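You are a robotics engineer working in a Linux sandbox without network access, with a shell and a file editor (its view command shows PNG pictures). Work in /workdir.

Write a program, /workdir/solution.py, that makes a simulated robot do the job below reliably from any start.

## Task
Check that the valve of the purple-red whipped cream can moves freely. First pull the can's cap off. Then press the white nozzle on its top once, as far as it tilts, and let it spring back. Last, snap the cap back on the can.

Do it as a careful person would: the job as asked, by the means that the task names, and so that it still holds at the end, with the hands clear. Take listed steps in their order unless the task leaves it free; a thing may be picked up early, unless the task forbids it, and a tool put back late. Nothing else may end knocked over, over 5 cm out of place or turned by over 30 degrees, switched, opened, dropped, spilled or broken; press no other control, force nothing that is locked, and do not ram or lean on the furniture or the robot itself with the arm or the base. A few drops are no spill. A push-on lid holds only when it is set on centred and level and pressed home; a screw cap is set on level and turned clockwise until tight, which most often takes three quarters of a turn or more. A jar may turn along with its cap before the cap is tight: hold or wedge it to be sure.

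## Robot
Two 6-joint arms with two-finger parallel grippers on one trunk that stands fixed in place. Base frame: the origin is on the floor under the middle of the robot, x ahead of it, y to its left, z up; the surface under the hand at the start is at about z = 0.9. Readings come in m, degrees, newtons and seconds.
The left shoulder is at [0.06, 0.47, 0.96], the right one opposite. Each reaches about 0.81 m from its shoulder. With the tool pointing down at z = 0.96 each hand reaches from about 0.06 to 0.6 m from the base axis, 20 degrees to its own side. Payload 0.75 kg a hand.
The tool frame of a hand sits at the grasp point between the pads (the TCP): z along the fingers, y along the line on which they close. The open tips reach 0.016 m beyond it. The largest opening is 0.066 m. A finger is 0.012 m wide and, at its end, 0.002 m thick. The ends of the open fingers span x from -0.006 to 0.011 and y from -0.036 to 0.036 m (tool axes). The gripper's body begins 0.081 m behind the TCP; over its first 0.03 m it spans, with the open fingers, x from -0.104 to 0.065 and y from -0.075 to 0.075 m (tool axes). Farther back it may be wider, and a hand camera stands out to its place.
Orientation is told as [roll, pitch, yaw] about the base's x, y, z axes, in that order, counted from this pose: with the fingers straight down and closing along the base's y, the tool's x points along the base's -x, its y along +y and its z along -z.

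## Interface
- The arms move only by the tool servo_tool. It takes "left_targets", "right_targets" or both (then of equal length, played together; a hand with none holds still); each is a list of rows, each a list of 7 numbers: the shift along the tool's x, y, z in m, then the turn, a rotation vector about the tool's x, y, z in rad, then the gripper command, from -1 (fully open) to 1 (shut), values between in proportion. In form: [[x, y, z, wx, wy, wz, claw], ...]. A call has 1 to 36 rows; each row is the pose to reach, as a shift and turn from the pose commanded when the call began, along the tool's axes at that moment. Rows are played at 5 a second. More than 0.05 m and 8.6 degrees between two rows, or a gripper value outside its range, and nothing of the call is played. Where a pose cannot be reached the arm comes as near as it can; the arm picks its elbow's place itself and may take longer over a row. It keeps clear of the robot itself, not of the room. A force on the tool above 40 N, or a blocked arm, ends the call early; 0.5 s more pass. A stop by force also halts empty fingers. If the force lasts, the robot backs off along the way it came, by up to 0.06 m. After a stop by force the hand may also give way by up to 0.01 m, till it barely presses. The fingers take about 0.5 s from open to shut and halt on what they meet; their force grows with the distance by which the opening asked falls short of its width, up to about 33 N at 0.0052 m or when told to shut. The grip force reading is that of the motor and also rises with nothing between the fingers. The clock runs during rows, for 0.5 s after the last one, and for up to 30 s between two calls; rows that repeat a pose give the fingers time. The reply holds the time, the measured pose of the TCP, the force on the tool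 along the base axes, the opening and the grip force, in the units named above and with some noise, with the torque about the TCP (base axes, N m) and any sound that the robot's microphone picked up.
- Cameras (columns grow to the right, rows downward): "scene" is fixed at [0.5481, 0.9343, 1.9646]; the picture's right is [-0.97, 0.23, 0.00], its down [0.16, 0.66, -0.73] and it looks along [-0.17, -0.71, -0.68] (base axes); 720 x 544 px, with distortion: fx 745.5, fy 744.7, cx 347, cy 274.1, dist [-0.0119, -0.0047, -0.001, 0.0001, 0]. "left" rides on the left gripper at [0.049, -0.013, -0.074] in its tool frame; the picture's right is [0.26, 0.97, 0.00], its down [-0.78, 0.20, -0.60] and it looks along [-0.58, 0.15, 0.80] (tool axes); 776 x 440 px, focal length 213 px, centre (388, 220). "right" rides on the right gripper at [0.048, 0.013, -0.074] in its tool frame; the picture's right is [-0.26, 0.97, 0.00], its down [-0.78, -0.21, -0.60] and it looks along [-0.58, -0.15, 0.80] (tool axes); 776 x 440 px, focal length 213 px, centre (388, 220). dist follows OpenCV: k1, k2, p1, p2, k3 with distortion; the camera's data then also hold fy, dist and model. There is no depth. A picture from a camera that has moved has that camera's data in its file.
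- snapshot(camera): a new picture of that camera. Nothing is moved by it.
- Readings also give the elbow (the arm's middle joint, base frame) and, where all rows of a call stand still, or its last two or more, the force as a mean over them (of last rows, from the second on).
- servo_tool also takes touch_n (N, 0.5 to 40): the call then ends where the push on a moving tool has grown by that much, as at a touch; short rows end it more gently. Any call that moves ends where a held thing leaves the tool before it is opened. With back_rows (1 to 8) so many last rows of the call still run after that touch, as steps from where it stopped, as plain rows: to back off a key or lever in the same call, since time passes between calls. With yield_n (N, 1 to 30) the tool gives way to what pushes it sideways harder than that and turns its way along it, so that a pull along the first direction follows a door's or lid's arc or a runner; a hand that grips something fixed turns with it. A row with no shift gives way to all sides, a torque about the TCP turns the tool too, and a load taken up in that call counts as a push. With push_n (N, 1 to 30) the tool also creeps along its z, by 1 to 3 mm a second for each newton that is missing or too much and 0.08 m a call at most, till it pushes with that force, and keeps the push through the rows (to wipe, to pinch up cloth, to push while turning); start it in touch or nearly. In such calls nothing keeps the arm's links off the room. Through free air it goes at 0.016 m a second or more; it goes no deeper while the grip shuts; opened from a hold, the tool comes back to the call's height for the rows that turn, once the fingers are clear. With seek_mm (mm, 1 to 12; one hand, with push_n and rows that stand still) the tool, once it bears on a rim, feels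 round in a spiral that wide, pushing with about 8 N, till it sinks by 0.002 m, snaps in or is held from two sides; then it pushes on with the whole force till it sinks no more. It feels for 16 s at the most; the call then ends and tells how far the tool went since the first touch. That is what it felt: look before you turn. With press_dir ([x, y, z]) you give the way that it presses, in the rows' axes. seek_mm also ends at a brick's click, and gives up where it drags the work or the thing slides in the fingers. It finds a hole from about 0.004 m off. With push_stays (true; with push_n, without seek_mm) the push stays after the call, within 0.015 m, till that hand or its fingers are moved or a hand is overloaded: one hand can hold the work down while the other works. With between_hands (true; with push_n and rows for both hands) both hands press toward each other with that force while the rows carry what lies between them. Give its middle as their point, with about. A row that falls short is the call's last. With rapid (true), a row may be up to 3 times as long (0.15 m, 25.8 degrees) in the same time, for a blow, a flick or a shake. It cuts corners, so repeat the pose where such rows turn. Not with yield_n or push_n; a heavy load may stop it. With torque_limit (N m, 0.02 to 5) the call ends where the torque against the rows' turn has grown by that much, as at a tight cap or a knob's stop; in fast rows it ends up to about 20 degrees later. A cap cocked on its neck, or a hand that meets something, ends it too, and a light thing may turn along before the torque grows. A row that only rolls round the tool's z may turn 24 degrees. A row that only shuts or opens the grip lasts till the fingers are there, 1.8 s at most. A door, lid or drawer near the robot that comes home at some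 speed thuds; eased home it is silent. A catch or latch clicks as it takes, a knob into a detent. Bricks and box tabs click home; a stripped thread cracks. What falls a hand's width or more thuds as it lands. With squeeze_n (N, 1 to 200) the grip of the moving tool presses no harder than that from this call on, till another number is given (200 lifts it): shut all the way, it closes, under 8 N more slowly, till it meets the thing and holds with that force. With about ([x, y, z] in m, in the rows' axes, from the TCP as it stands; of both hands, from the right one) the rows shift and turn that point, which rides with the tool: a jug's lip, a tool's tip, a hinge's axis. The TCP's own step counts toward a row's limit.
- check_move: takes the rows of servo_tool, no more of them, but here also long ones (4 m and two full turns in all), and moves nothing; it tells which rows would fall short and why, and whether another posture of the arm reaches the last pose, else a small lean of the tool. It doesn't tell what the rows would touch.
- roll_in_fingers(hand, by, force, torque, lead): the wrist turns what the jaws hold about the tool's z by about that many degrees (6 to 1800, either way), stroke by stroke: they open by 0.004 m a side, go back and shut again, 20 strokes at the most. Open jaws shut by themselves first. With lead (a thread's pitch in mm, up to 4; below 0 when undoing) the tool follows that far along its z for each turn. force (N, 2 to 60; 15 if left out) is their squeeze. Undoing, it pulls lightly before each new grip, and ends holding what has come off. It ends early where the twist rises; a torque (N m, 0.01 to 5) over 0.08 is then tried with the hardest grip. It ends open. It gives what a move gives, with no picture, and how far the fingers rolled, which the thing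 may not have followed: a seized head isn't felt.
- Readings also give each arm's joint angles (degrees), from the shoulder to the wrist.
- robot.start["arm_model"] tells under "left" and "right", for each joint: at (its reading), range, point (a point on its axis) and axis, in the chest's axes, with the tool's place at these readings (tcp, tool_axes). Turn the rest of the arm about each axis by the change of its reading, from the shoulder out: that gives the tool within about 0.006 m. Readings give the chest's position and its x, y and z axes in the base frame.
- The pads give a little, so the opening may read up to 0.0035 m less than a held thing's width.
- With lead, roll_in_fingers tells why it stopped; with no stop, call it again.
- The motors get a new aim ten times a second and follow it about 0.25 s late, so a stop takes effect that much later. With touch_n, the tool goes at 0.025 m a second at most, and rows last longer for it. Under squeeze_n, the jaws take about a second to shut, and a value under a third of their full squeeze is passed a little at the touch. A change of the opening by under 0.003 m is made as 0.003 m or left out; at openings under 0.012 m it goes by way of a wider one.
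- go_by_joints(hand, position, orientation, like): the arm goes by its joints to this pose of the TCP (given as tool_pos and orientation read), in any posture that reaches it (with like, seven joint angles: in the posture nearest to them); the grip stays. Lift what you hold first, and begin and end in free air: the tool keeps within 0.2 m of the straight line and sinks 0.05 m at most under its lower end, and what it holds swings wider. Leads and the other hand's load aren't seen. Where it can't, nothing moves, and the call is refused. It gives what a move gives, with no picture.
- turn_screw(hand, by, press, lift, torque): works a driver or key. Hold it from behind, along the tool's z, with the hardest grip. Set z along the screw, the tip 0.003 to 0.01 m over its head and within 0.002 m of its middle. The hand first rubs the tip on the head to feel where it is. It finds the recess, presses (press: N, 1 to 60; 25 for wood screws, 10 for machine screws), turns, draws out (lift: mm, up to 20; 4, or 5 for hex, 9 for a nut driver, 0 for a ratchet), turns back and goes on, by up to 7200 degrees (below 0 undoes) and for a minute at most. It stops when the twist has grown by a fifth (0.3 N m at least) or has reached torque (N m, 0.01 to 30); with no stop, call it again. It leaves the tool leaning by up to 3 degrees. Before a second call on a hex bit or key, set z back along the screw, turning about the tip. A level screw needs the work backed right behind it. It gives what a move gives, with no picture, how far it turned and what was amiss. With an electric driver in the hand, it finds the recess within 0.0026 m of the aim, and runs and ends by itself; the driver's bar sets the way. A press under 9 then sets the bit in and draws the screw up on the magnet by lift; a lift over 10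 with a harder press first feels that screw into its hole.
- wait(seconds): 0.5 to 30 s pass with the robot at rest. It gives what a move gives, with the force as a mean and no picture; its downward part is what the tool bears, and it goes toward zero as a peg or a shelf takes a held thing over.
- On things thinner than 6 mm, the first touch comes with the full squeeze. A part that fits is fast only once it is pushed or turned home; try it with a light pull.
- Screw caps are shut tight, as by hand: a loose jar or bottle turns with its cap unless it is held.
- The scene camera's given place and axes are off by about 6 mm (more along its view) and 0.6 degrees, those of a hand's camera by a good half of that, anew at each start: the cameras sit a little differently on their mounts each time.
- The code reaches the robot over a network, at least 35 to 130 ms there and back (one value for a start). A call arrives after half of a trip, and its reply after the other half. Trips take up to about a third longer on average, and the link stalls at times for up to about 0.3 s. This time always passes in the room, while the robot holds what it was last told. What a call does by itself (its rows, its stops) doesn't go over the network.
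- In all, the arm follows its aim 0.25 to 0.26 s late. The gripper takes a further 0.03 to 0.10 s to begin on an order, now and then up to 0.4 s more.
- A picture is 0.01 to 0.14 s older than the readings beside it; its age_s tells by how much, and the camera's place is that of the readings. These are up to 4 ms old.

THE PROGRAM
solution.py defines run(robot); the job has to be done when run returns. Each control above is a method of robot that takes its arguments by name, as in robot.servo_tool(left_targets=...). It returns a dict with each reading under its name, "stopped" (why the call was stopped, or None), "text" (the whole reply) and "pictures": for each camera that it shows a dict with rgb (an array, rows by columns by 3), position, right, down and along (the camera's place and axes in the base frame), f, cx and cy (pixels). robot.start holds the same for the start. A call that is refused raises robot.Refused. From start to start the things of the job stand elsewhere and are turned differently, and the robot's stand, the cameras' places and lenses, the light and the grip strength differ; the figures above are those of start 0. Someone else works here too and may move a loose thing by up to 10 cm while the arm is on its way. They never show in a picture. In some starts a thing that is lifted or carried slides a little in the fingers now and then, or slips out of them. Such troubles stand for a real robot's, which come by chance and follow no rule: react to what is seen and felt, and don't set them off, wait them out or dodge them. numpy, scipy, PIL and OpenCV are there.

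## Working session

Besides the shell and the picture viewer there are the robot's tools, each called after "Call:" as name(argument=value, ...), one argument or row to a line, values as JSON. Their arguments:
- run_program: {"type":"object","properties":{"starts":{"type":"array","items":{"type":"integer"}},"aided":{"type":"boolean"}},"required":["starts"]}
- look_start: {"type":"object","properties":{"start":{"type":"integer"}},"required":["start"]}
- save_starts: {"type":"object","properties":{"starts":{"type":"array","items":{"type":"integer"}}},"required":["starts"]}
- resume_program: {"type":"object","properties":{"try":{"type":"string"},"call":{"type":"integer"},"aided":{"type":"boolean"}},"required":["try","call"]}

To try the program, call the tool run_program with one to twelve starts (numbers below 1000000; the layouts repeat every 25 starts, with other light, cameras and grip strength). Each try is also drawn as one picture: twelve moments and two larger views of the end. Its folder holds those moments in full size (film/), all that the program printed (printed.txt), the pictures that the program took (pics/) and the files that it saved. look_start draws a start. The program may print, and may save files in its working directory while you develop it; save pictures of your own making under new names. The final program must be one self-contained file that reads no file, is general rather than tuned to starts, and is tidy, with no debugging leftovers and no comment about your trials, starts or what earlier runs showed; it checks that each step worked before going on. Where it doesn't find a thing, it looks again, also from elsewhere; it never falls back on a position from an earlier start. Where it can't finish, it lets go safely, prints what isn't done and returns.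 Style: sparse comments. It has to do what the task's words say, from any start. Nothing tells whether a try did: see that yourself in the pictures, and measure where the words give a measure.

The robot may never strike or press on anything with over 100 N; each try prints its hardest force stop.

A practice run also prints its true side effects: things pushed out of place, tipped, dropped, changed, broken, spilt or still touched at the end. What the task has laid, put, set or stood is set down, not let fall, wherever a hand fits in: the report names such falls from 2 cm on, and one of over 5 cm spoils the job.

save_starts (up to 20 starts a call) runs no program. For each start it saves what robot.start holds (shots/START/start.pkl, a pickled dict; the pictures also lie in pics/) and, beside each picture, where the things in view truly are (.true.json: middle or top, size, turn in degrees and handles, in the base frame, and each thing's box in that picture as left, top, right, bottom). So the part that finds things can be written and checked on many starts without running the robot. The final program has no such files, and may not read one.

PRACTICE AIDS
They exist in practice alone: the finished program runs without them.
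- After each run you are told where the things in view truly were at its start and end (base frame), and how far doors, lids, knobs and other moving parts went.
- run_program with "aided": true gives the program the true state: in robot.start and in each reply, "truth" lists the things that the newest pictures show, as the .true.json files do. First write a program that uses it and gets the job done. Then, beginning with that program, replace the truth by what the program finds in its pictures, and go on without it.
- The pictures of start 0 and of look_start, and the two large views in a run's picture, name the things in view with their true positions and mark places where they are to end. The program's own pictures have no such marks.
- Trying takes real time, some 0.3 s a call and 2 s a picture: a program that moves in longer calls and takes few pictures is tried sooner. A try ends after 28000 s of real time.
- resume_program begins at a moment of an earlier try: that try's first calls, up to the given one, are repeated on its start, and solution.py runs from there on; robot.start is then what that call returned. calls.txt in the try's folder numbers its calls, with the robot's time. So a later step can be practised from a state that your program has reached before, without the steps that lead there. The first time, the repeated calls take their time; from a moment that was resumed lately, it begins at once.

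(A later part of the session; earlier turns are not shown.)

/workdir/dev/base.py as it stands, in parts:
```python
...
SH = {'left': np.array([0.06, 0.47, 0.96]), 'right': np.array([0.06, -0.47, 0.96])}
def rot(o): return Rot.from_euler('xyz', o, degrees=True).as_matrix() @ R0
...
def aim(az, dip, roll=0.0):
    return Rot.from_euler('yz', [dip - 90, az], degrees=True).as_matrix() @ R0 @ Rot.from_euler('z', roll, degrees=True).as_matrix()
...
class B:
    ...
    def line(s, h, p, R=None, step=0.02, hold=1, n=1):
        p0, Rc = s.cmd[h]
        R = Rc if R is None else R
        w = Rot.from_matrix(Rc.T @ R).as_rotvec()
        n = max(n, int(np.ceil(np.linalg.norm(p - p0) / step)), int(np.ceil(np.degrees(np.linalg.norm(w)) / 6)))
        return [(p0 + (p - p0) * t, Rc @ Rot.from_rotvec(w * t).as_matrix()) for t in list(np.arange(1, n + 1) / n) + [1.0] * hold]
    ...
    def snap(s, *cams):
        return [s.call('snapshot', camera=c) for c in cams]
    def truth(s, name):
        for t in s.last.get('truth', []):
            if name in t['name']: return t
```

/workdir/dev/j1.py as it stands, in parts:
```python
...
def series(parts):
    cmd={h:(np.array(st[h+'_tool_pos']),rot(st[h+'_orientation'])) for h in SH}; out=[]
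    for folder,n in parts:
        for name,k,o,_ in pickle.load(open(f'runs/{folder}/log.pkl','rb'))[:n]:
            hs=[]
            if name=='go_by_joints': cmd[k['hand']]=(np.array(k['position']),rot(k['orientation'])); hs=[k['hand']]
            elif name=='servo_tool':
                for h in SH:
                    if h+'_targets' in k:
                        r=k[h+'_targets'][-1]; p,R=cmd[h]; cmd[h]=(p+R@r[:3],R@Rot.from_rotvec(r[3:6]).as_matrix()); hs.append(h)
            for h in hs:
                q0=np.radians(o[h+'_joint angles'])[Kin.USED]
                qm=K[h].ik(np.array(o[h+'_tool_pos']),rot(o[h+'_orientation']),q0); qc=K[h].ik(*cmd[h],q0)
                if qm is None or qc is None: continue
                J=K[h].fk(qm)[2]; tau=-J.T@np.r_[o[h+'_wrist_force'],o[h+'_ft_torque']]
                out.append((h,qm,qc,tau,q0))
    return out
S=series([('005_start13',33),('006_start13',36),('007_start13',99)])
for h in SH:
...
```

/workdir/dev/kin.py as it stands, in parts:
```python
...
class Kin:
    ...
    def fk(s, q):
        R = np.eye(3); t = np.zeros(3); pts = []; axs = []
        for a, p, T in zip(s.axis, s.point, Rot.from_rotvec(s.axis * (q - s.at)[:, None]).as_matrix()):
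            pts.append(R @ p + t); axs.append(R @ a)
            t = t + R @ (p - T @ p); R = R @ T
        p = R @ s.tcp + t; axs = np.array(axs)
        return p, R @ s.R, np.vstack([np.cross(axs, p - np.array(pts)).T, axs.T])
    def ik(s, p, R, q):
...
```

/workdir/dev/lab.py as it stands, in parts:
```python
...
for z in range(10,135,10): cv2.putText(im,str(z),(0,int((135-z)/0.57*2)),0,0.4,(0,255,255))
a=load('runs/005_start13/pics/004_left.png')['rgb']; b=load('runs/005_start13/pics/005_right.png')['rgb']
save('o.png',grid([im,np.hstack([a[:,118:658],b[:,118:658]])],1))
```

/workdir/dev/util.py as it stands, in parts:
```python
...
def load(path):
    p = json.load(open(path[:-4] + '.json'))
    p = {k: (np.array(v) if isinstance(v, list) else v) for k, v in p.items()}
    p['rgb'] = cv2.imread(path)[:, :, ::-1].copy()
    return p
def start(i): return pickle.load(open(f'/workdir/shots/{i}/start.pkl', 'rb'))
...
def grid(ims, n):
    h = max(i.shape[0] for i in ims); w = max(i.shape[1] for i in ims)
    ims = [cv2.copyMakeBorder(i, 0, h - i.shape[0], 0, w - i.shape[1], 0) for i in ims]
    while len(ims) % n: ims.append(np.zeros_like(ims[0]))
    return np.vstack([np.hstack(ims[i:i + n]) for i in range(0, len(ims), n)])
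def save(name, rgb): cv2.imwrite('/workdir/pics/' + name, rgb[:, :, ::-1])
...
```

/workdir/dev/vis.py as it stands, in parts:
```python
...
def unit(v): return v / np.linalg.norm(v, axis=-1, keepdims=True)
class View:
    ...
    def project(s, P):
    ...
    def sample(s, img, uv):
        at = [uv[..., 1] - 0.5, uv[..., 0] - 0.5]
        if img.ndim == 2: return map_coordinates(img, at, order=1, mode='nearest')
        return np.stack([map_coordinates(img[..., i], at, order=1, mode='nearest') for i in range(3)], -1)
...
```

View /workdir/pics/o.png

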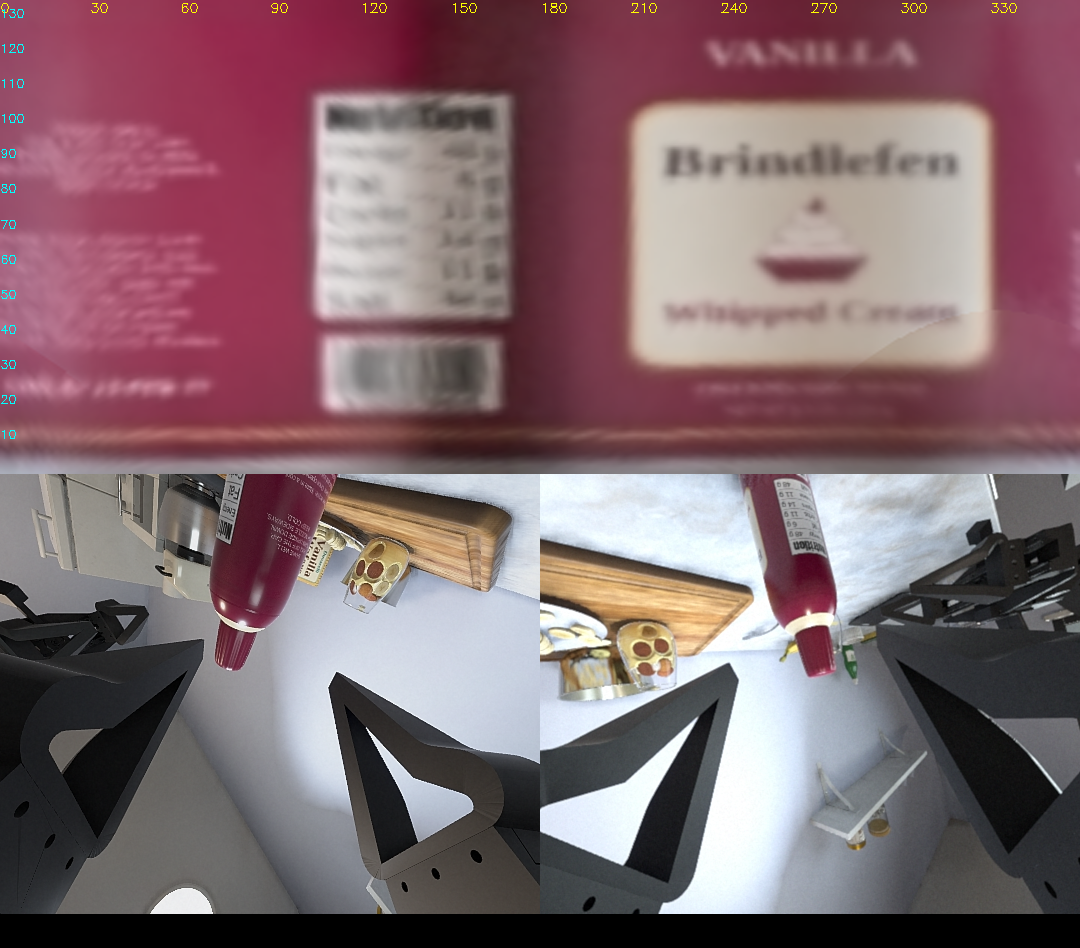

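```bash
cd /workdir; cat > dev/j2.py <<'E'
exec(open('dev/j1.py').read().split("S=series")[0].replace("tau=-J.T@np.r_[o[h+'_wrist_force'],o[h+'_ft_torque']]","F=np.array(o[h+'_wrist_force']); Rm=K[h].fk(qm)[1]; tau=-J.T@np.r_[F,np.cross(-LEV*Rm[:,2],F)]"))
for LEV in (0.1,0.15,0.2,0.25):
  S=series([('005_start13',33),('006_start13',36),('007_start13',99)])
  for h in SH:
    X=[s for s in S if s[0]==h]
    e=np.array([s[2]-s[1] for s in X]); t=np.array([s[3] for s in X])
    for j in range(3):
        A=np.c_[e[:,j],np.ones(len(e))]; c=np.linalg.lstsq(A,t[:,j],rcond=None)[0]
        print(LEV,h,j,'kp',c[0].round(1),'bias Nm',c[1].round(2),'res',(A@c-t[:,j]).std().round(2),'tau sd',t[:,j].std().round(2))
LEV=0.2
S=series([('005_start13',33),('006_start13',36),('007_start13',99)])
X=[s for s in S if s[0]=='right']
for a,b in list(zip(X[:-1],X[1:]))[26:80]:
    print(np.degrees(b[1]-a[1]).round(2)[:3],np.degrees(b[2]-b[1]).round(2)[:3],b[3].round(2)[:3], np.degrees(b[1]-b[4]).round(1)[:3])
E
python3 dev/j2.py | sed 's/  */ /g'
```

```text
0.1 left 0 kp 156.0 bias Nm 0.21 res 0.48 tau sd 0.59
0.1 left 1 kp 178.7 bias Nm 2.98 res 0.68 tau sd 1.28
0.1 left 2 kp 313.4 bias Nm 2.51 res 0.74 tau sd 2.23
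0.1 right 0 kp 166.4 bias Nm 0.17 res 0.39 tau sd 0.65
0.1 right 1 kp 90.4 bias Nm 0.78 res 1.24 tau sd 2.01
0.1 right 2 kp 350.5 bias Nm 2.46 res 1.18 tau sd 3.47
0.15 left 0 kp 137.8 bias Nm 0.18 res 0.43 tau sd 0.52
0.15 left 1 kp 163.5 bias Nm 2.72 res 0.57 tau sd 1.15
0.15 left 2 kp 300.1 bias Nm 2.25 res 0.67 tau sd 2.12
0.15 right 0 kp 149.9 bias Nm 0.15 res 0.36 tau sd 0.59
0.15 right 1 kp 127.2 bias Nm 1.84 res 0.84 tau sd 2.38
0.15 right 2 kp 271.3 bias Nm 1.81 res 0.89 tau sd 2.67
0.2 left 0 kp 119.5 bias Nm 0.14 res 0.37 tau sd 0.45
0.2 left 1 kp 148.3 bias Nm 2.46 res 0.46 tau sd 1.02
0.2 left 2 kp 286.9 bias Nm 1.99 res 0.61 tau sd 2.02
0.2 right 0 kp 133.5 bias Nm 0.13 res 0.33 tau sd 0.53
0.2 right 1 kp 163.9 bias Nm 2.9 res 0.63 tau sd 2.94
0.2 right 2 kp 192.1 bias Nm 1.16 res 0.67 tau sd 1.91
0.25 left 0 kp 101.3 bias Nm 0.11 res 0.32 tau sd 0.39
0.25 left 1 kp 133.1 bias Nm 2.2 res 0.36 tau sd 0.89
0.25 left 2 kp 273.6 bias Nm 1.73 res 0.57 tau sd 1.92
0.25 right 0 kp 117.0 bias Nm 0.1 res 0.3 tau sd 0.47
0.25 right 1 kp 200.7 bias Nm 3.97 res 0.79 tau sd 3.6
0.25 right 2 kp 112.9 bias Nm 0.51 res 0.63 tau sd 1.23
[-0.04 0.01 -2.03] [-0.12 -2.4 -0.95] [-0.5 -4.02 -2.46] [0. 0. 0.]
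[-0.01 -0.01 -0.09] [-0.11 -2.4 -0.86] [-0.26 -3.42 -2.09] [-0. 0. -0.1]
[ 0.01 -0.74 4.13] [-0.02 -2.37 -0.08] [ 0.36 -3.05 1.44] [0. 0. 0.1]
[ 0.14 -0.12 1.35] [ 0.02 -2.32 -0.18] [ 0.32 -3.1 1.16] [-0.1 -0. 0.1]
[ 0.01 -0.01 -0.02] [-0.09 -2.16 -0.57] [ 0.1 -3.02 -0.01] [-0. -0. 0.1]
[-0.02 -0.33 0.35] [-0.11 -2.37 -0.13] [-0.38 -3.16 1.42] [-0.1 -0.1 0.1]
[ 0.01 -0.55 0.8 ] [-0.16 -2.36 -0.16] [ 0.03 -3.21 1.53] [-0.1 -0. 0. ]
[-0.04 -0.44 0.58] [-0.16 -2.45 0.02] [-0.61 -3.24 1.51] [-0.1 -0. 0. ]
[ 0.03 -0.66 0.83] [-0.24 -2.32 -0.05] [-0.56 -3.02 1.62] [ 0. -0. 0.]
[-0.02 -0.5 0.79] [-0.25 -2.34 -0.1 ] [-0.02 -3.85 1.53] [ 0. -0. 0.]
[ 0.01 -0.38 0.59] [-0.3 -2.48 0.04] [-0.42 -3.68 1.88] [ 0. -0.1 0.1]
[-0.07 -0.42 0.53] [-0.27 -2.57 0.24] [-1.01 -4.39 1.65] [-0. -0. -0.1]
[-0.03 -0.55 0.79] [-0.29 -2.54 0.16] [-0.57 -4.85 1.62] [-0.1 -0.1 0. ]
[ 0.04 -0.58 0.8 ] [-0.37 -2.47 0.07] [-0.66 -5.3 1.41] [-0. -0. 0.]
[ 0.02 -0.26 0.33] [-0.43 -2.72 0.44] [-0.23 -5.74 1.24] [ 0. 0. -0.]
[-0.07 -0.55 0.78] [-0.4 -2.68 0.35] [-1.12 -5.36 1.51] [-0.1 -0. 0. ]
[ 0. -0.03 0.02] [-0.4 -2.65 0.33] [-1.09 -5.32 1.45] [-0.1 0. -0. ]
[-0.34 2.71 -5.41] [-0.19 -0.21 -0.91] [-0.18 1.51 -2.12] [-0. -0.1 0. ]
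[ 0.14 1.9 -0.14] [ 0.08 -0.32 -0.71] [ 0.37 2.55 -1.55] [ 0. -0.1 0. ]
[ 0.35 0.09 -0.18] [ 0.1 -0.33 -0.64] [ 0.8 2.43 -1.34] [-0. 0. -0.1]
[ 0.09 0.46 -0.6 ] [ 0.04 -0.24 -0.84] [ 0.18 1.89 -1.98] [ 0.1 0.1 -0.1]
[ 0.03 0.56 -0.82] [ 0.05 -0.26 -0.83] [ 0.58 1.56 -1.93] [0. 0. 0.]
[ 0.02 0.55 -0.85] [ 0.07 -0.27 -0.8 ] [ 0.53 2.14 -2.09] [ 0. -0. 0.1]
[-0. 0.48 -0.85] [ 0.11 -0.2 -0.78] [ 0.59 2.27 -2.08] [ 0. -0. 0.]
[-0.01 0.5 -0.69] [ 0.15 -0.14 -0.93] [ 0.96 2.71 -1.93] [ 0. -0. 0.]
[ 0.02 0.46 -0.75] [ 0.17 -0.04 -1.03] [ 0.54 2.92 -1.91] [ 0. -0.1 0.1]
[-0. 0.72 -1.21] [ 0.21 -0.19 -0.69] [ 0.52 2.74 -2.27] [ 0. -0.1 -0. ]
[ 0.02 0.53 -0.81] [ 0.21 -0.15 -0.77] [ 1.01 3.07 -1.94] [ 0. -0. 0.1]
[ 0.01 0.49 -0.89] [ 0.24 -0.06 -0.78] [ 1.3 3.8 -1.63] [ 0. -0. -0.]
[ 0. 0.47 -0.71] [ 0.27 0.06 -0.97] [ 0.94 4.33 -1.31] [ 0. 0. -0.]
[-0.01 0.46 -0.75] [ 0.31 0.2 -1.15] [ 0.84 4.6 -1.28] [ 0. -0. 0.]
[-0. 0.03 -0.07] [ 0.31 0.16 -1.08] [ 0.82 4.24 -1.14] [ 0. -0.1 0. ]
[ 0.13 -3.18 8.24] [ 0.09 -2.52 0.02] [ 0.06 -3.75 1.5 ] [ 0.1 0. -0. ]
[-0.07 -2.27 0.1 ] [-0.03 -2.23 -1. ] [-0.75 -4.49 -2.54] [-0.1 -0. 0.1]
[-0.12 0.07 -1.23] [-0.22 -1.85 -1. ] [-0.44 -2.72 -2.36] [-0. 0. -0.1]
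```

```bash
cd /workdir; cat > dev/f1.py <<'E'
import sys; sys.path.insert(0,'dev')
from util import *
ims=[]
for f in ['005_start13/pics/004_left','004_start13/pics/007_left','004_start13/pics/011_left','004_start13/pics/016_left']:
    a=load(f'runs/{f}.png')['rgb']; a=(255*(a/255.)**0.6).astype(np.uint8)
    c=cv2.resize(a[140:330,230:550],None,fx=2,fy=2,interpolation=cv2.INTER_CUBIC)
    for x in range(240,550,40): cv2.putText(c,str(x),((x-230)*2,10),0,0.35,(255,255,0)); cv2.line(c,((x-230)*2,0),((x-230)*2,16),(255,0,0))
    for y in range(160,330,20): cv2.putText(c,str(y),(0,(y-140)*2),0,0.35,(255,255,0)); cv2.line(c,(0,(y-140)*2),(30,(y-140)*2),(255,0,0))
    ims.append(c)
save('o.png',grid(ims,2))
for n,k,o,p in pickle.load(open('runs/004_start13/log.pkl','rb')):
    if 'left_opening' in o: print(n,o['left_opening'],o['right_opening'])
E
python3 dev/f1.py; ls runs/004_start13/pics/*.png
```

```text
go_by_joints 0.0659 0.0659
go_by_joints 0.0659 0.0659
servo_tool 0.0429 0.0659
servo_tool 0.0429 0.0429
servo_tool 0.02 0.0429
servo_tool 0.02 0.02
servo_tool 0.0 0.02
servo_tool 0.0 0.0
servo_tool 0.0659 0.0
servo_tool 0.0659 0.0659
servo_tool 0.0659 0.0659
servo_tool 0.0659 0.0659
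servo_tool 0.0659 0.0659
servo_tool 0.0659 0.0659
servo_tool 0.0659 0.0659
servo_tool 0.0659 0.0659
servo_tool 0.0659 0.0659
servo_tool 0.0659 0.0659
servo_tool 0.0659 0.0659
servo_tool 0.0659 0.0659
servo_tool 0.0 0.0659
runs/004_start13/pics/000_left.png
runs/004_start13/pics/000_right.png
runs/004_start13/pics/000_scene.png
runs/004_start13/pics/004_left.png
runs/004_start13/pics/005_right.png
runs/004_start13/pics/007_left.png
runs/004_start13/pics/009_right.png
runs/004_start13/pics/011_left.png
runs/004_start13/pics/014_right.png
runs/004_start13/pics/016_left.png
runs/004_start13/pics/018_right.png
runs/004_start13/pics/024_left.png
runs/004_start13/pics/028_left.png
runs/004_start13/pics/031_left.png
runs/004_start13/pics/035_left.png
runs/004_start13/pics/038_left.png
runs/004_start13/pics/039_right.png
runs/004_start13/pics/040_scene.png
runs/004_start13/pics/042_left.png
runs/004_start13/pics/043_right.png
runs/004_start13/pics/044_scene.png
```

View /workdir/pics/o.png

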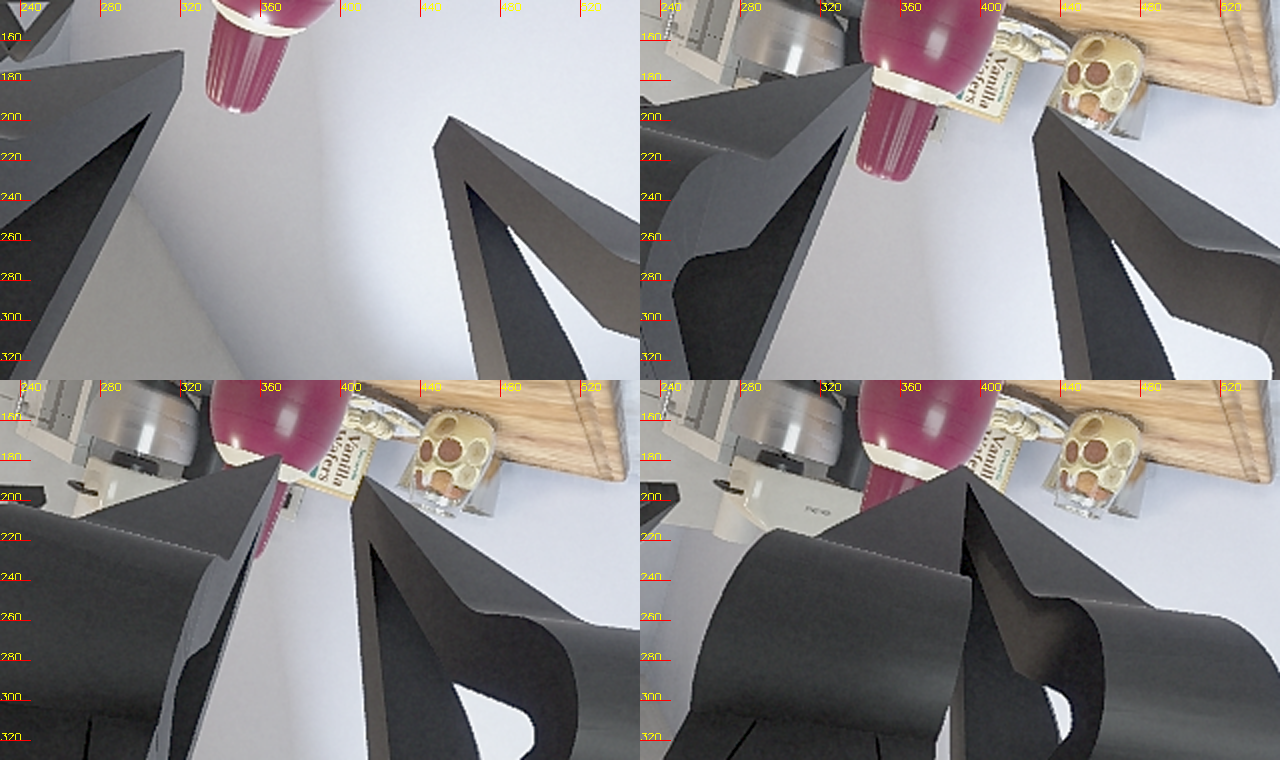

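```bash
cd /workdir; cat > dev/f2.py <<'E'
import sys; sys.path.insert(0,'dev')
from util import *; from vis import *; from base import *
from scipy.optimize import least_squares
log=pickle.load(open('runs/004_start13/log.pkl','rb'))
views=[]; last=None
files={'left':iter(['004','007','011','016']),'right':iter(['005','009','014','018'])}
for n,k,o,p in log:
    if 'left_opening' in o: last=o
    if n=='snapshot' and k['camera'] in files:
        h=k['camera']; f=next(files[h],None)
        if f is None: continue
        v=View(load(f'runs/004_start13/pics/{f}_{h}.png')); R=rot(last[h+'_orientation']); t=np.array(last[h+'_tool_pos'])
        v.pos=R.T@(v.pos-t); v.R=v.R@R; v.pos0=v.pos.copy(); views.append((h,last[h+'_opening'],v))
def model(x,op):
    w,sx,t,ox,oy,sy=x; out=[]
    for s in (1,-1):
        d=np.linspace(0.003,0.05,14)[:,None]
        T=np.array([-sx,s*sy,-1]); out.append((np.array([-w/1000,s*op/2,0.016])+d*T,np.tile(T,(14,1)),np.tile([-1.,0,0],(14,1))))
        d=np.linspace(0.003,0.036,14)[:,None]
        T=np.array([ox,s*oy,-1]); out.append((np.array([w/1000,s*(op/2+t/1000),0.016])+d*T,np.tile(T,(14,1)),np.tile([0,s*1.,0],(14,1))))
        if op>0.03: out.append((np.c_[np.linspace(-0.6,0.6,5)*w/1000,np.full(5,s*op/2),np.full(5,0.016)],np.tile([1.,0,0],(5,1)),np.tile([0,0,1.],(5,1))))
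    if op<0.01: out=[out[1],out[3]]
    return [np.vstack(a) for a in zip(*out)]
def edges(v,P,T,N,reach):
    uv=v.project(P); t=unit(v.project(P+1e-4*T)-uv); n=t[:,::-1]*[1,-1]; n*=np.sign(((v.project(P+1e-4*N)-uv)*n).sum(1))[:,None]
    s=np.arange(-reach,reach+.1,0.25); g=np.sqrt(v.rgb.mean(2))
    a=v.sample(g,uv[:,None]+n[:,None]*(s[:,None]+0.8))-v.sample(g,uv[:,None]+n[:,None]*(s[:,None]-0.8))
    return uv+n*s[a.argmax(1)][:,None],n,a.max(1)>0.8
x=np.array([5,0.1,1,0.2,0.33,0,0,0,0,0,0,0.])
for reach in (20,14,10,6,4,3,3):
    E=[]
    for h,op,v in views:
        v.pos=v.pos0+(x[6:9] if h=='left' else x[9:])/1000; E.append(edges(v,*model(x[:6],op),reach))
    def res(x):
        r=[]
        for (h,op,v),(uv,n,ok) in zip(views,E):
            v.pos=v.pos0+(x[6:9] if h=='left' else x[9:])/1000; r.append((((v.project(model(x[:6],op)[0])-uv)*n).sum(1))[ok])
        return np.concatenate(r+[x[6:]*0.02])
    o=least_squares(res,x,loss='cauchy',f_scale=reach/6); x=o.x
    print(reach,x.round(3),np.median(np.abs(o.fun)).round(2),(np.abs(o.fun)<1).mean().round(2))
print(np.sqrt(np.diag(np.linalg.inv(o.jac.T@o.jac)))*0.3)
ims=[]
for h,op,v in views:
    im=(255*(v.rgb/255)**0.6).astype(np.uint8)[130:350,230:550].copy()
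    for p in v.project(model(x[:6],op)[0]): cv2.circle(im,(int(p[0]-230),int(p[1]-130)),1,(0,255,0),-1)
    ims.append(im)
save('o.png',grid(ims,4))
E
python3 dev/f2.py
```

```text
20 [ 4.347  0.394  2.405  0.219  0.393  0.123  0.447  0.107 -3.073 -9.344  0.536  7.959] 0.64 0.62
14 [ 5.008  0.379  0.023  0.2    0.456  0.114  0.268  0.045 -3.509 -8.84   1.541  4.759] 0.43 0.75
10 [ 5.063  0.38  -0.108  0.198  0.464  0.114  0.315  0.014 -3.411 -8.667  1.69   4.485] 0.42 0.78
6 [ 5.052  0.388  0.36   0.204  0.45   0.119  0.39   0.019 -3.103 -8.139  2.084  3.532] 0.42 0.84
4 [ 5.033  0.371  0.24   0.203  0.449  0.107  0.36  -0.011 -3.24  -8.112  2.181  3.411] 0.3 0.86
3 [ 5.071  0.369  0.221  0.202  0.453  0.107  0.369  0.02  -3.193 -8.075  2.219  3.463] 0.26 0.88
3 [ 5.052  0.367  0.241  0.203  0.45   0.106  0.382  0.013 -3.231 -8.072  2.208  3.439] 0.27 0.88
[0.0603 0.0038 0.2335 0.0034 0.0089 0.0015 0.0699 0.0271 0.1236 0.058  0.0216 0.1211]
```

View /workdir/pics/o.png

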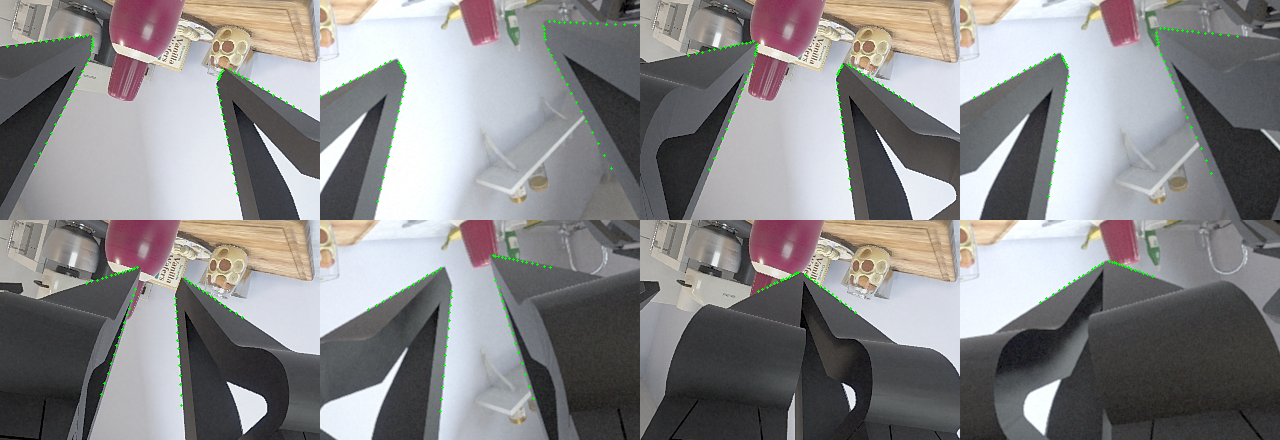

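```bash
cd /workdir; cat > dev/f3.py <<'E'
exec(open('dev/f2.py').read().split("x=np.array([5,")[0])
for h,op,v in views: v.R0=v.R.copy(); v.f0=v.f.copy()
def setv(v,c): v.pos=v.pos0+c[:3]/1000; v.R=Rot.from_rotvec(np.radians(c[3:6])).as_matrix()@v.R0; v.f=v.f0*(1+c[6]/100)
x=np.r_[5.05,0.367,0.24,0.203,0.45,0.106, 0.4,0,-3.2,0,0,0,0, -8,2.2,3.4,0,0,0,0]
cam=lambda x,h: x[6:13] if h=='left' else x[13:]
for reach in (8,6,4,3,3,2):
    E=[]
    for h,op,v in views:
        setv(v,cam(x,h)); E.append(edges(v,*model(x[:6],op),reach))
    def res(x):
        r=[]
        for (h,op,v),(uv,n,ok) in zip(views,E):
            setv(v,cam(x,h)); r.append((((v.project(model(x[:6],op)[0])-uv)*n).sum(1))[ok])
        return np.concatenate(r+[x[6:]*np.tile([.05,.05,.05,.3,.3,.3,.3],2)])
    o=least_squares(res,x,loss='cauchy',f_scale=reach/4); x=o.x
    print(reach,x.round(2),np.median(np.abs(o.fun)).round(2),(np.abs(o.fun)<1).mean().round(2))
for (h,op,v),(uv,n,ok) in zip(views,E):
    if op>0.06: print(h,v.pos0,(((v.project(model(x[:6],op)[0])-uv)*n).sum(1)).round(1))
E
python3 dev/f3.py
```

```text
8 [ 5.05  0.38  0.15  0.2   0.43  0.11  0.47 -1.55 -6.08 -0.65 -0.81  0.15  2.52 -9.68  1.16  5.85  0.12 -0.39 -0.39 -3.39] 0.3 0.86
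6 [ 5.09  0.39  0.05  0.19  0.44  0.11 -0.05 -1.55 -5.67 -0.76 -0.87  0.05  1.98 -9.99  1.21  5.75 -0.1  -0.32 -0.29 -3.37] 0.26 0.87
4 [  5.06   0.39   0.41   0.19   0.44   0.11  -1.84  -1.36  -3.38  -0.93  -1.01  -0.04  -0.53 -10.32   2.13   4.77  -0.55   0.25  -0.17  -2.34] 0.26 0.91
3 [  5.05   0.39   0.28   0.19   0.44   0.11  -1.56  -1.32  -3.52  -0.85  -0.95  -0.02  -0.22 -10.11   2.38   4.67  -0.44   0.36  -0.18  -2.09] 0.25 0.94
3 [ 5.02  0.39  0.35  0.19  0.44  0.11 -1.29 -1.41 -3.43 -0.69 -0.97  0.01 -0.2  -9.91  2.35  4.91 -0.24  0.31 -0.23 -2.27] 0.24 0.95
2 [ 5.05  0.38  0.36  0.19  0.44  0.11 -1.35 -1.44 -3.19 -0.66 -0.99  0.   -0.29 -9.95  2.5   5.1  -0.19  0.39 -0.21 -2.38] 0.23 0.94
left [ 0.0491 -0.0138 -0.0742] [-0.3 -0.  -0.  -0.   0.2  0.2  0.2 -0.1 -0.1  0.2 -0.1  0.2  0.1  0.1  0.   0.   0.  -0.5  0.5  0.   0.   0.  -0.2 -0.2  0.  -0.2 -0.2 -0.2  0.2 -0.1  0.2 -0.1  0.1 -0.3 -0.3 -0.3  0.  -0.2 -0.2
 -0.2 -0.2 -0.4 -0.2 -0.4 -0.4 -0.1 -0.3  0.   0.  -0.2  0.  -0.2 -0.5  0.   0.  -0.2  0.   0.   0.   0.   0.   0.2  0.4  0.4  0.2  0.4]
right [ 0.0484  0.0125 -0.0736] [-0.   0.   0.  -0.2  0.1 -0.1 -0.1 -0.1 -0.1  0.2 -0.2 -1.7 -0.7  2.4 -0.5 -0.5 -0.5  0.   2.  -0.2 -0.2  0.   2.   2.   0.5  0.3 -0.   2.  -0.1 -0.1  0.2 -0.1  0.2  0.   0.3  0.   0.3 -0.   0.2
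  0.2  0.2 -0.1 -0.1  0.1  0.1  0.1  0.1  0.   0.   0.  -0.2 -0.2 -0.2 -0.2 -0.2 -0.2 -0.2 -0.2 -0.5 -0.5 -0.5 -0.5 -0.5 -0.3 -0.5 -0.5]
```

```bash
cd /workdir; cat > dev/p1.py <<'E'
import sys; sys.path.insert(0,'dev')
from base import *; from kin import Kin; from util import *
for i in range(25):
    st=start(i); t=truth(i)['whipped cream can']; c=np.array([*t['centre'][:2],0.9]); s=f"{i:2d} {c[:2]} yaw {t['yaw']:5.0f} "
    for h in SH:
        K=Kin(st,h); d=c-K.point[1]; az=np.degrees(np.arctan2(d[1],d[0])); s+=f"| {h[0]} D={np.hypot(*d[:2]):.2f} az={az:4.0f} "
        for dip,z,sg in ((-3,0.12,-1),(38,0.21,1),(28,0.21,1),(20,0.21,1)):
            q=K.ik(c+[0,0,z],aim(az,dip),np.radians([abs(az),0,110,0,30*sg,0]))
            s+='   --   ' if q is None else f"{np.degrees(q[2]):3.0f}/{np.degrees(q[4]):3.0f} "
    print(s)
E
python3 dev/p1.py
```

```text
 0 [ 0.446 -0.182] yaw   -17 | l D=0.76 az= -59  56/-20    --      --      --   | r D=0.48 az=  37 135/-56 102/ 32 111/ 16 117/  3 
 1 [ 0.443 -0.074] yaw  -116 | l D=0.67 az= -55  90/-37  47/ 48  62/ 29  71/ 14 | r D=0.55 az=  46 119/-50  87/ 35  96/ 18 102/  5 
 2 [ 0.438 -0.126] yaw   -76 | l D=0.71 az= -58  77/-31    --    43/ 37  55/ 21 | r D=0.51 az=  42 128/-53  96/ 33 105/ 17 111/  4 
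 3 [ 0.55 -0.02] yaw  -132 | l D=0.69 az= -45  81/-33  26/ 58  50/ 34  61/ 18 | r D=0.67 az=  43  90/-37  47/ 48  62/ 29  71/ 14 
 4 [0.392 0.021] yaw    73 | l D=0.56 az= -54 118/-49  85/ 35  94/ 19 101/  5 | r D=0.59 az=  56 110/-46  75/ 38  86/ 21  92/  7 
 5 [0.405 0.076] yaw   124 | l D=0.52 az= -49 126/-52  93/ 33 102/ 17 108/  4 | r D=0.65 az=  58  96/-39  56/ 44  70/ 26  77/ 12 
 6 [0.448 0.095] yaw  -141 | l D=0.54 az= -44 122/-51  90/ 34  99/ 18 105/  4 | r D=0.69 az=  56  84/-34  34/ 54  54/ 32  64/ 17 
 7 [ 0.379 -0.115] yaw   -12 | l D=0.67 az= -61  90/-37  47/ 48  62/ 29  71/ 14 | r D=0.48 az=  48 136/-56 103/ 32 112/ 16 118/  3 
 8 [0.477 0.034] yaw     4 | l D=0.60 az= -46 107/-44  72/ 39  83/ 22  90/  8 | r D=0.65 az=  50  93/-38  53/ 46  67/ 27  75/ 13 
 9 [ 0.471 -0.095] yaw   110 | l D=0.70 az= -54  79/-32    --    47/ 35  58/ 19 | r D=0.56 az=  42 118/-49  85/ 35  95/ 18 101/  5 
10 [ 0.376 -0.042] yaw   -54 | l D=0.60 az= -58 107/-45  72/ 39  83/ 22  90/  8 | r D=0.53 az=  54 124/-52  91/ 34 101/ 17 107/  4 
11 [ 0.384 -0.029] yaw    55 | l D=0.60 az= -57 109/-45  75/ 38  85/ 21  92/  7 | r D=0.55 az=  54 120/-50  88/ 34  97/ 18 103/  5 
12 [ 0.435 -0.062] yaw    47 | l D=0.65 az= -55  94/-39  54/ 45  68/ 27  76/ 13 | r D=0.55 az=  47 119/-49  86/ 35  95/ 18 102/  5 
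13 [ 0.42  -0.001] yaw    59 | l D=0.59 az= -53 109/-46  75/ 38  86/ 21  92/  7 | r D=0.59 az=  52 110/-46  76/ 38  86/ 21  93/  7 
14 [0.418 0.043] yaw   -92 | l D=0.56 az= -50 118/-49  85/ 35  95/ 18 101/  5 | r D=0.63 az=  55 101/-42  64/ 42  76/ 24  83/ 10 
15 [0.393 0.061] yaw    26 | l D=0.53 az= -51 125/-52  92/ 33 101/ 17 108/  4 | r D=0.63 az=  58 101/-42  64/ 42  76/ 24  83/ 10 
16 [ 0.403 -0.002] yaw    60 | l D=0.58 az= -54 112/-47  78/ 37  88/ 20  95/  7 | r D=0.58 az=  54 113/-47  79/ 37  89/ 20  95/  6 
17 [0.598 0.012] yaw   -92 | l D=0.71 az= -40  77/-30    --    42/ 37  55/ 21 | r D=0.72 az=  42  71/-28    --    29/ 43  46/ 25 
18 [ 0.299 -0.117] yaw    -4 | l D=0.63 az= -68  99/-41  61/ 43  74/ 25  81/ 11 | r D=0.43 az=  56 146/-59 113/ 32 121/ 17 127/  4 
19 [0.422 0.001] yaw    31 | l D=0.59 az= -52 110/-46  75/ 38  86/ 21  93/  7 | r D=0.59 az=  52 109/-45  75/ 38  85/ 21  92/  7 
20 [0.517 0.003] yaw   -93 | l D=0.65 az= -46  93/-38  53/ 46  67/ 27  75/ 13 | r D=0.66 az=  46  92/-38  51/ 47  65/ 28  74/ 13 
21 [ 0.358 -0.022] yaw    -6 | l D=0.58 az= -59 114/-47  80/ 36  90/ 20  97/  6 | r D=0.54 az=  56 123/-51  90/ 34  99/ 18 105/  4 
22 [ 0.497 -0.067] yaw  -177 | l D=0.69 az= -51  81/-33  26/ 57  50/ 34  61/ 18 | r D=0.59 az=  43 109/-45  75/ 38  85/ 21  92/  7 
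23 [0.394 0.096] yaw  -176 | l D=0.50 az= -48 131/-54  98/ 32 107/ 16 113/  3 | r D=0.66 az=  59  92/-38  51/ 47  65/ 28  74/ 13 
24 [ 0.351 -0.084] yaw  -158 | l D=0.63 az= -62 101/-42  64/ 41  76/ 24  83/ 10 | r D=0.48 az=  53 134/-56 102/ 32 111/ 16 117/  3 
```

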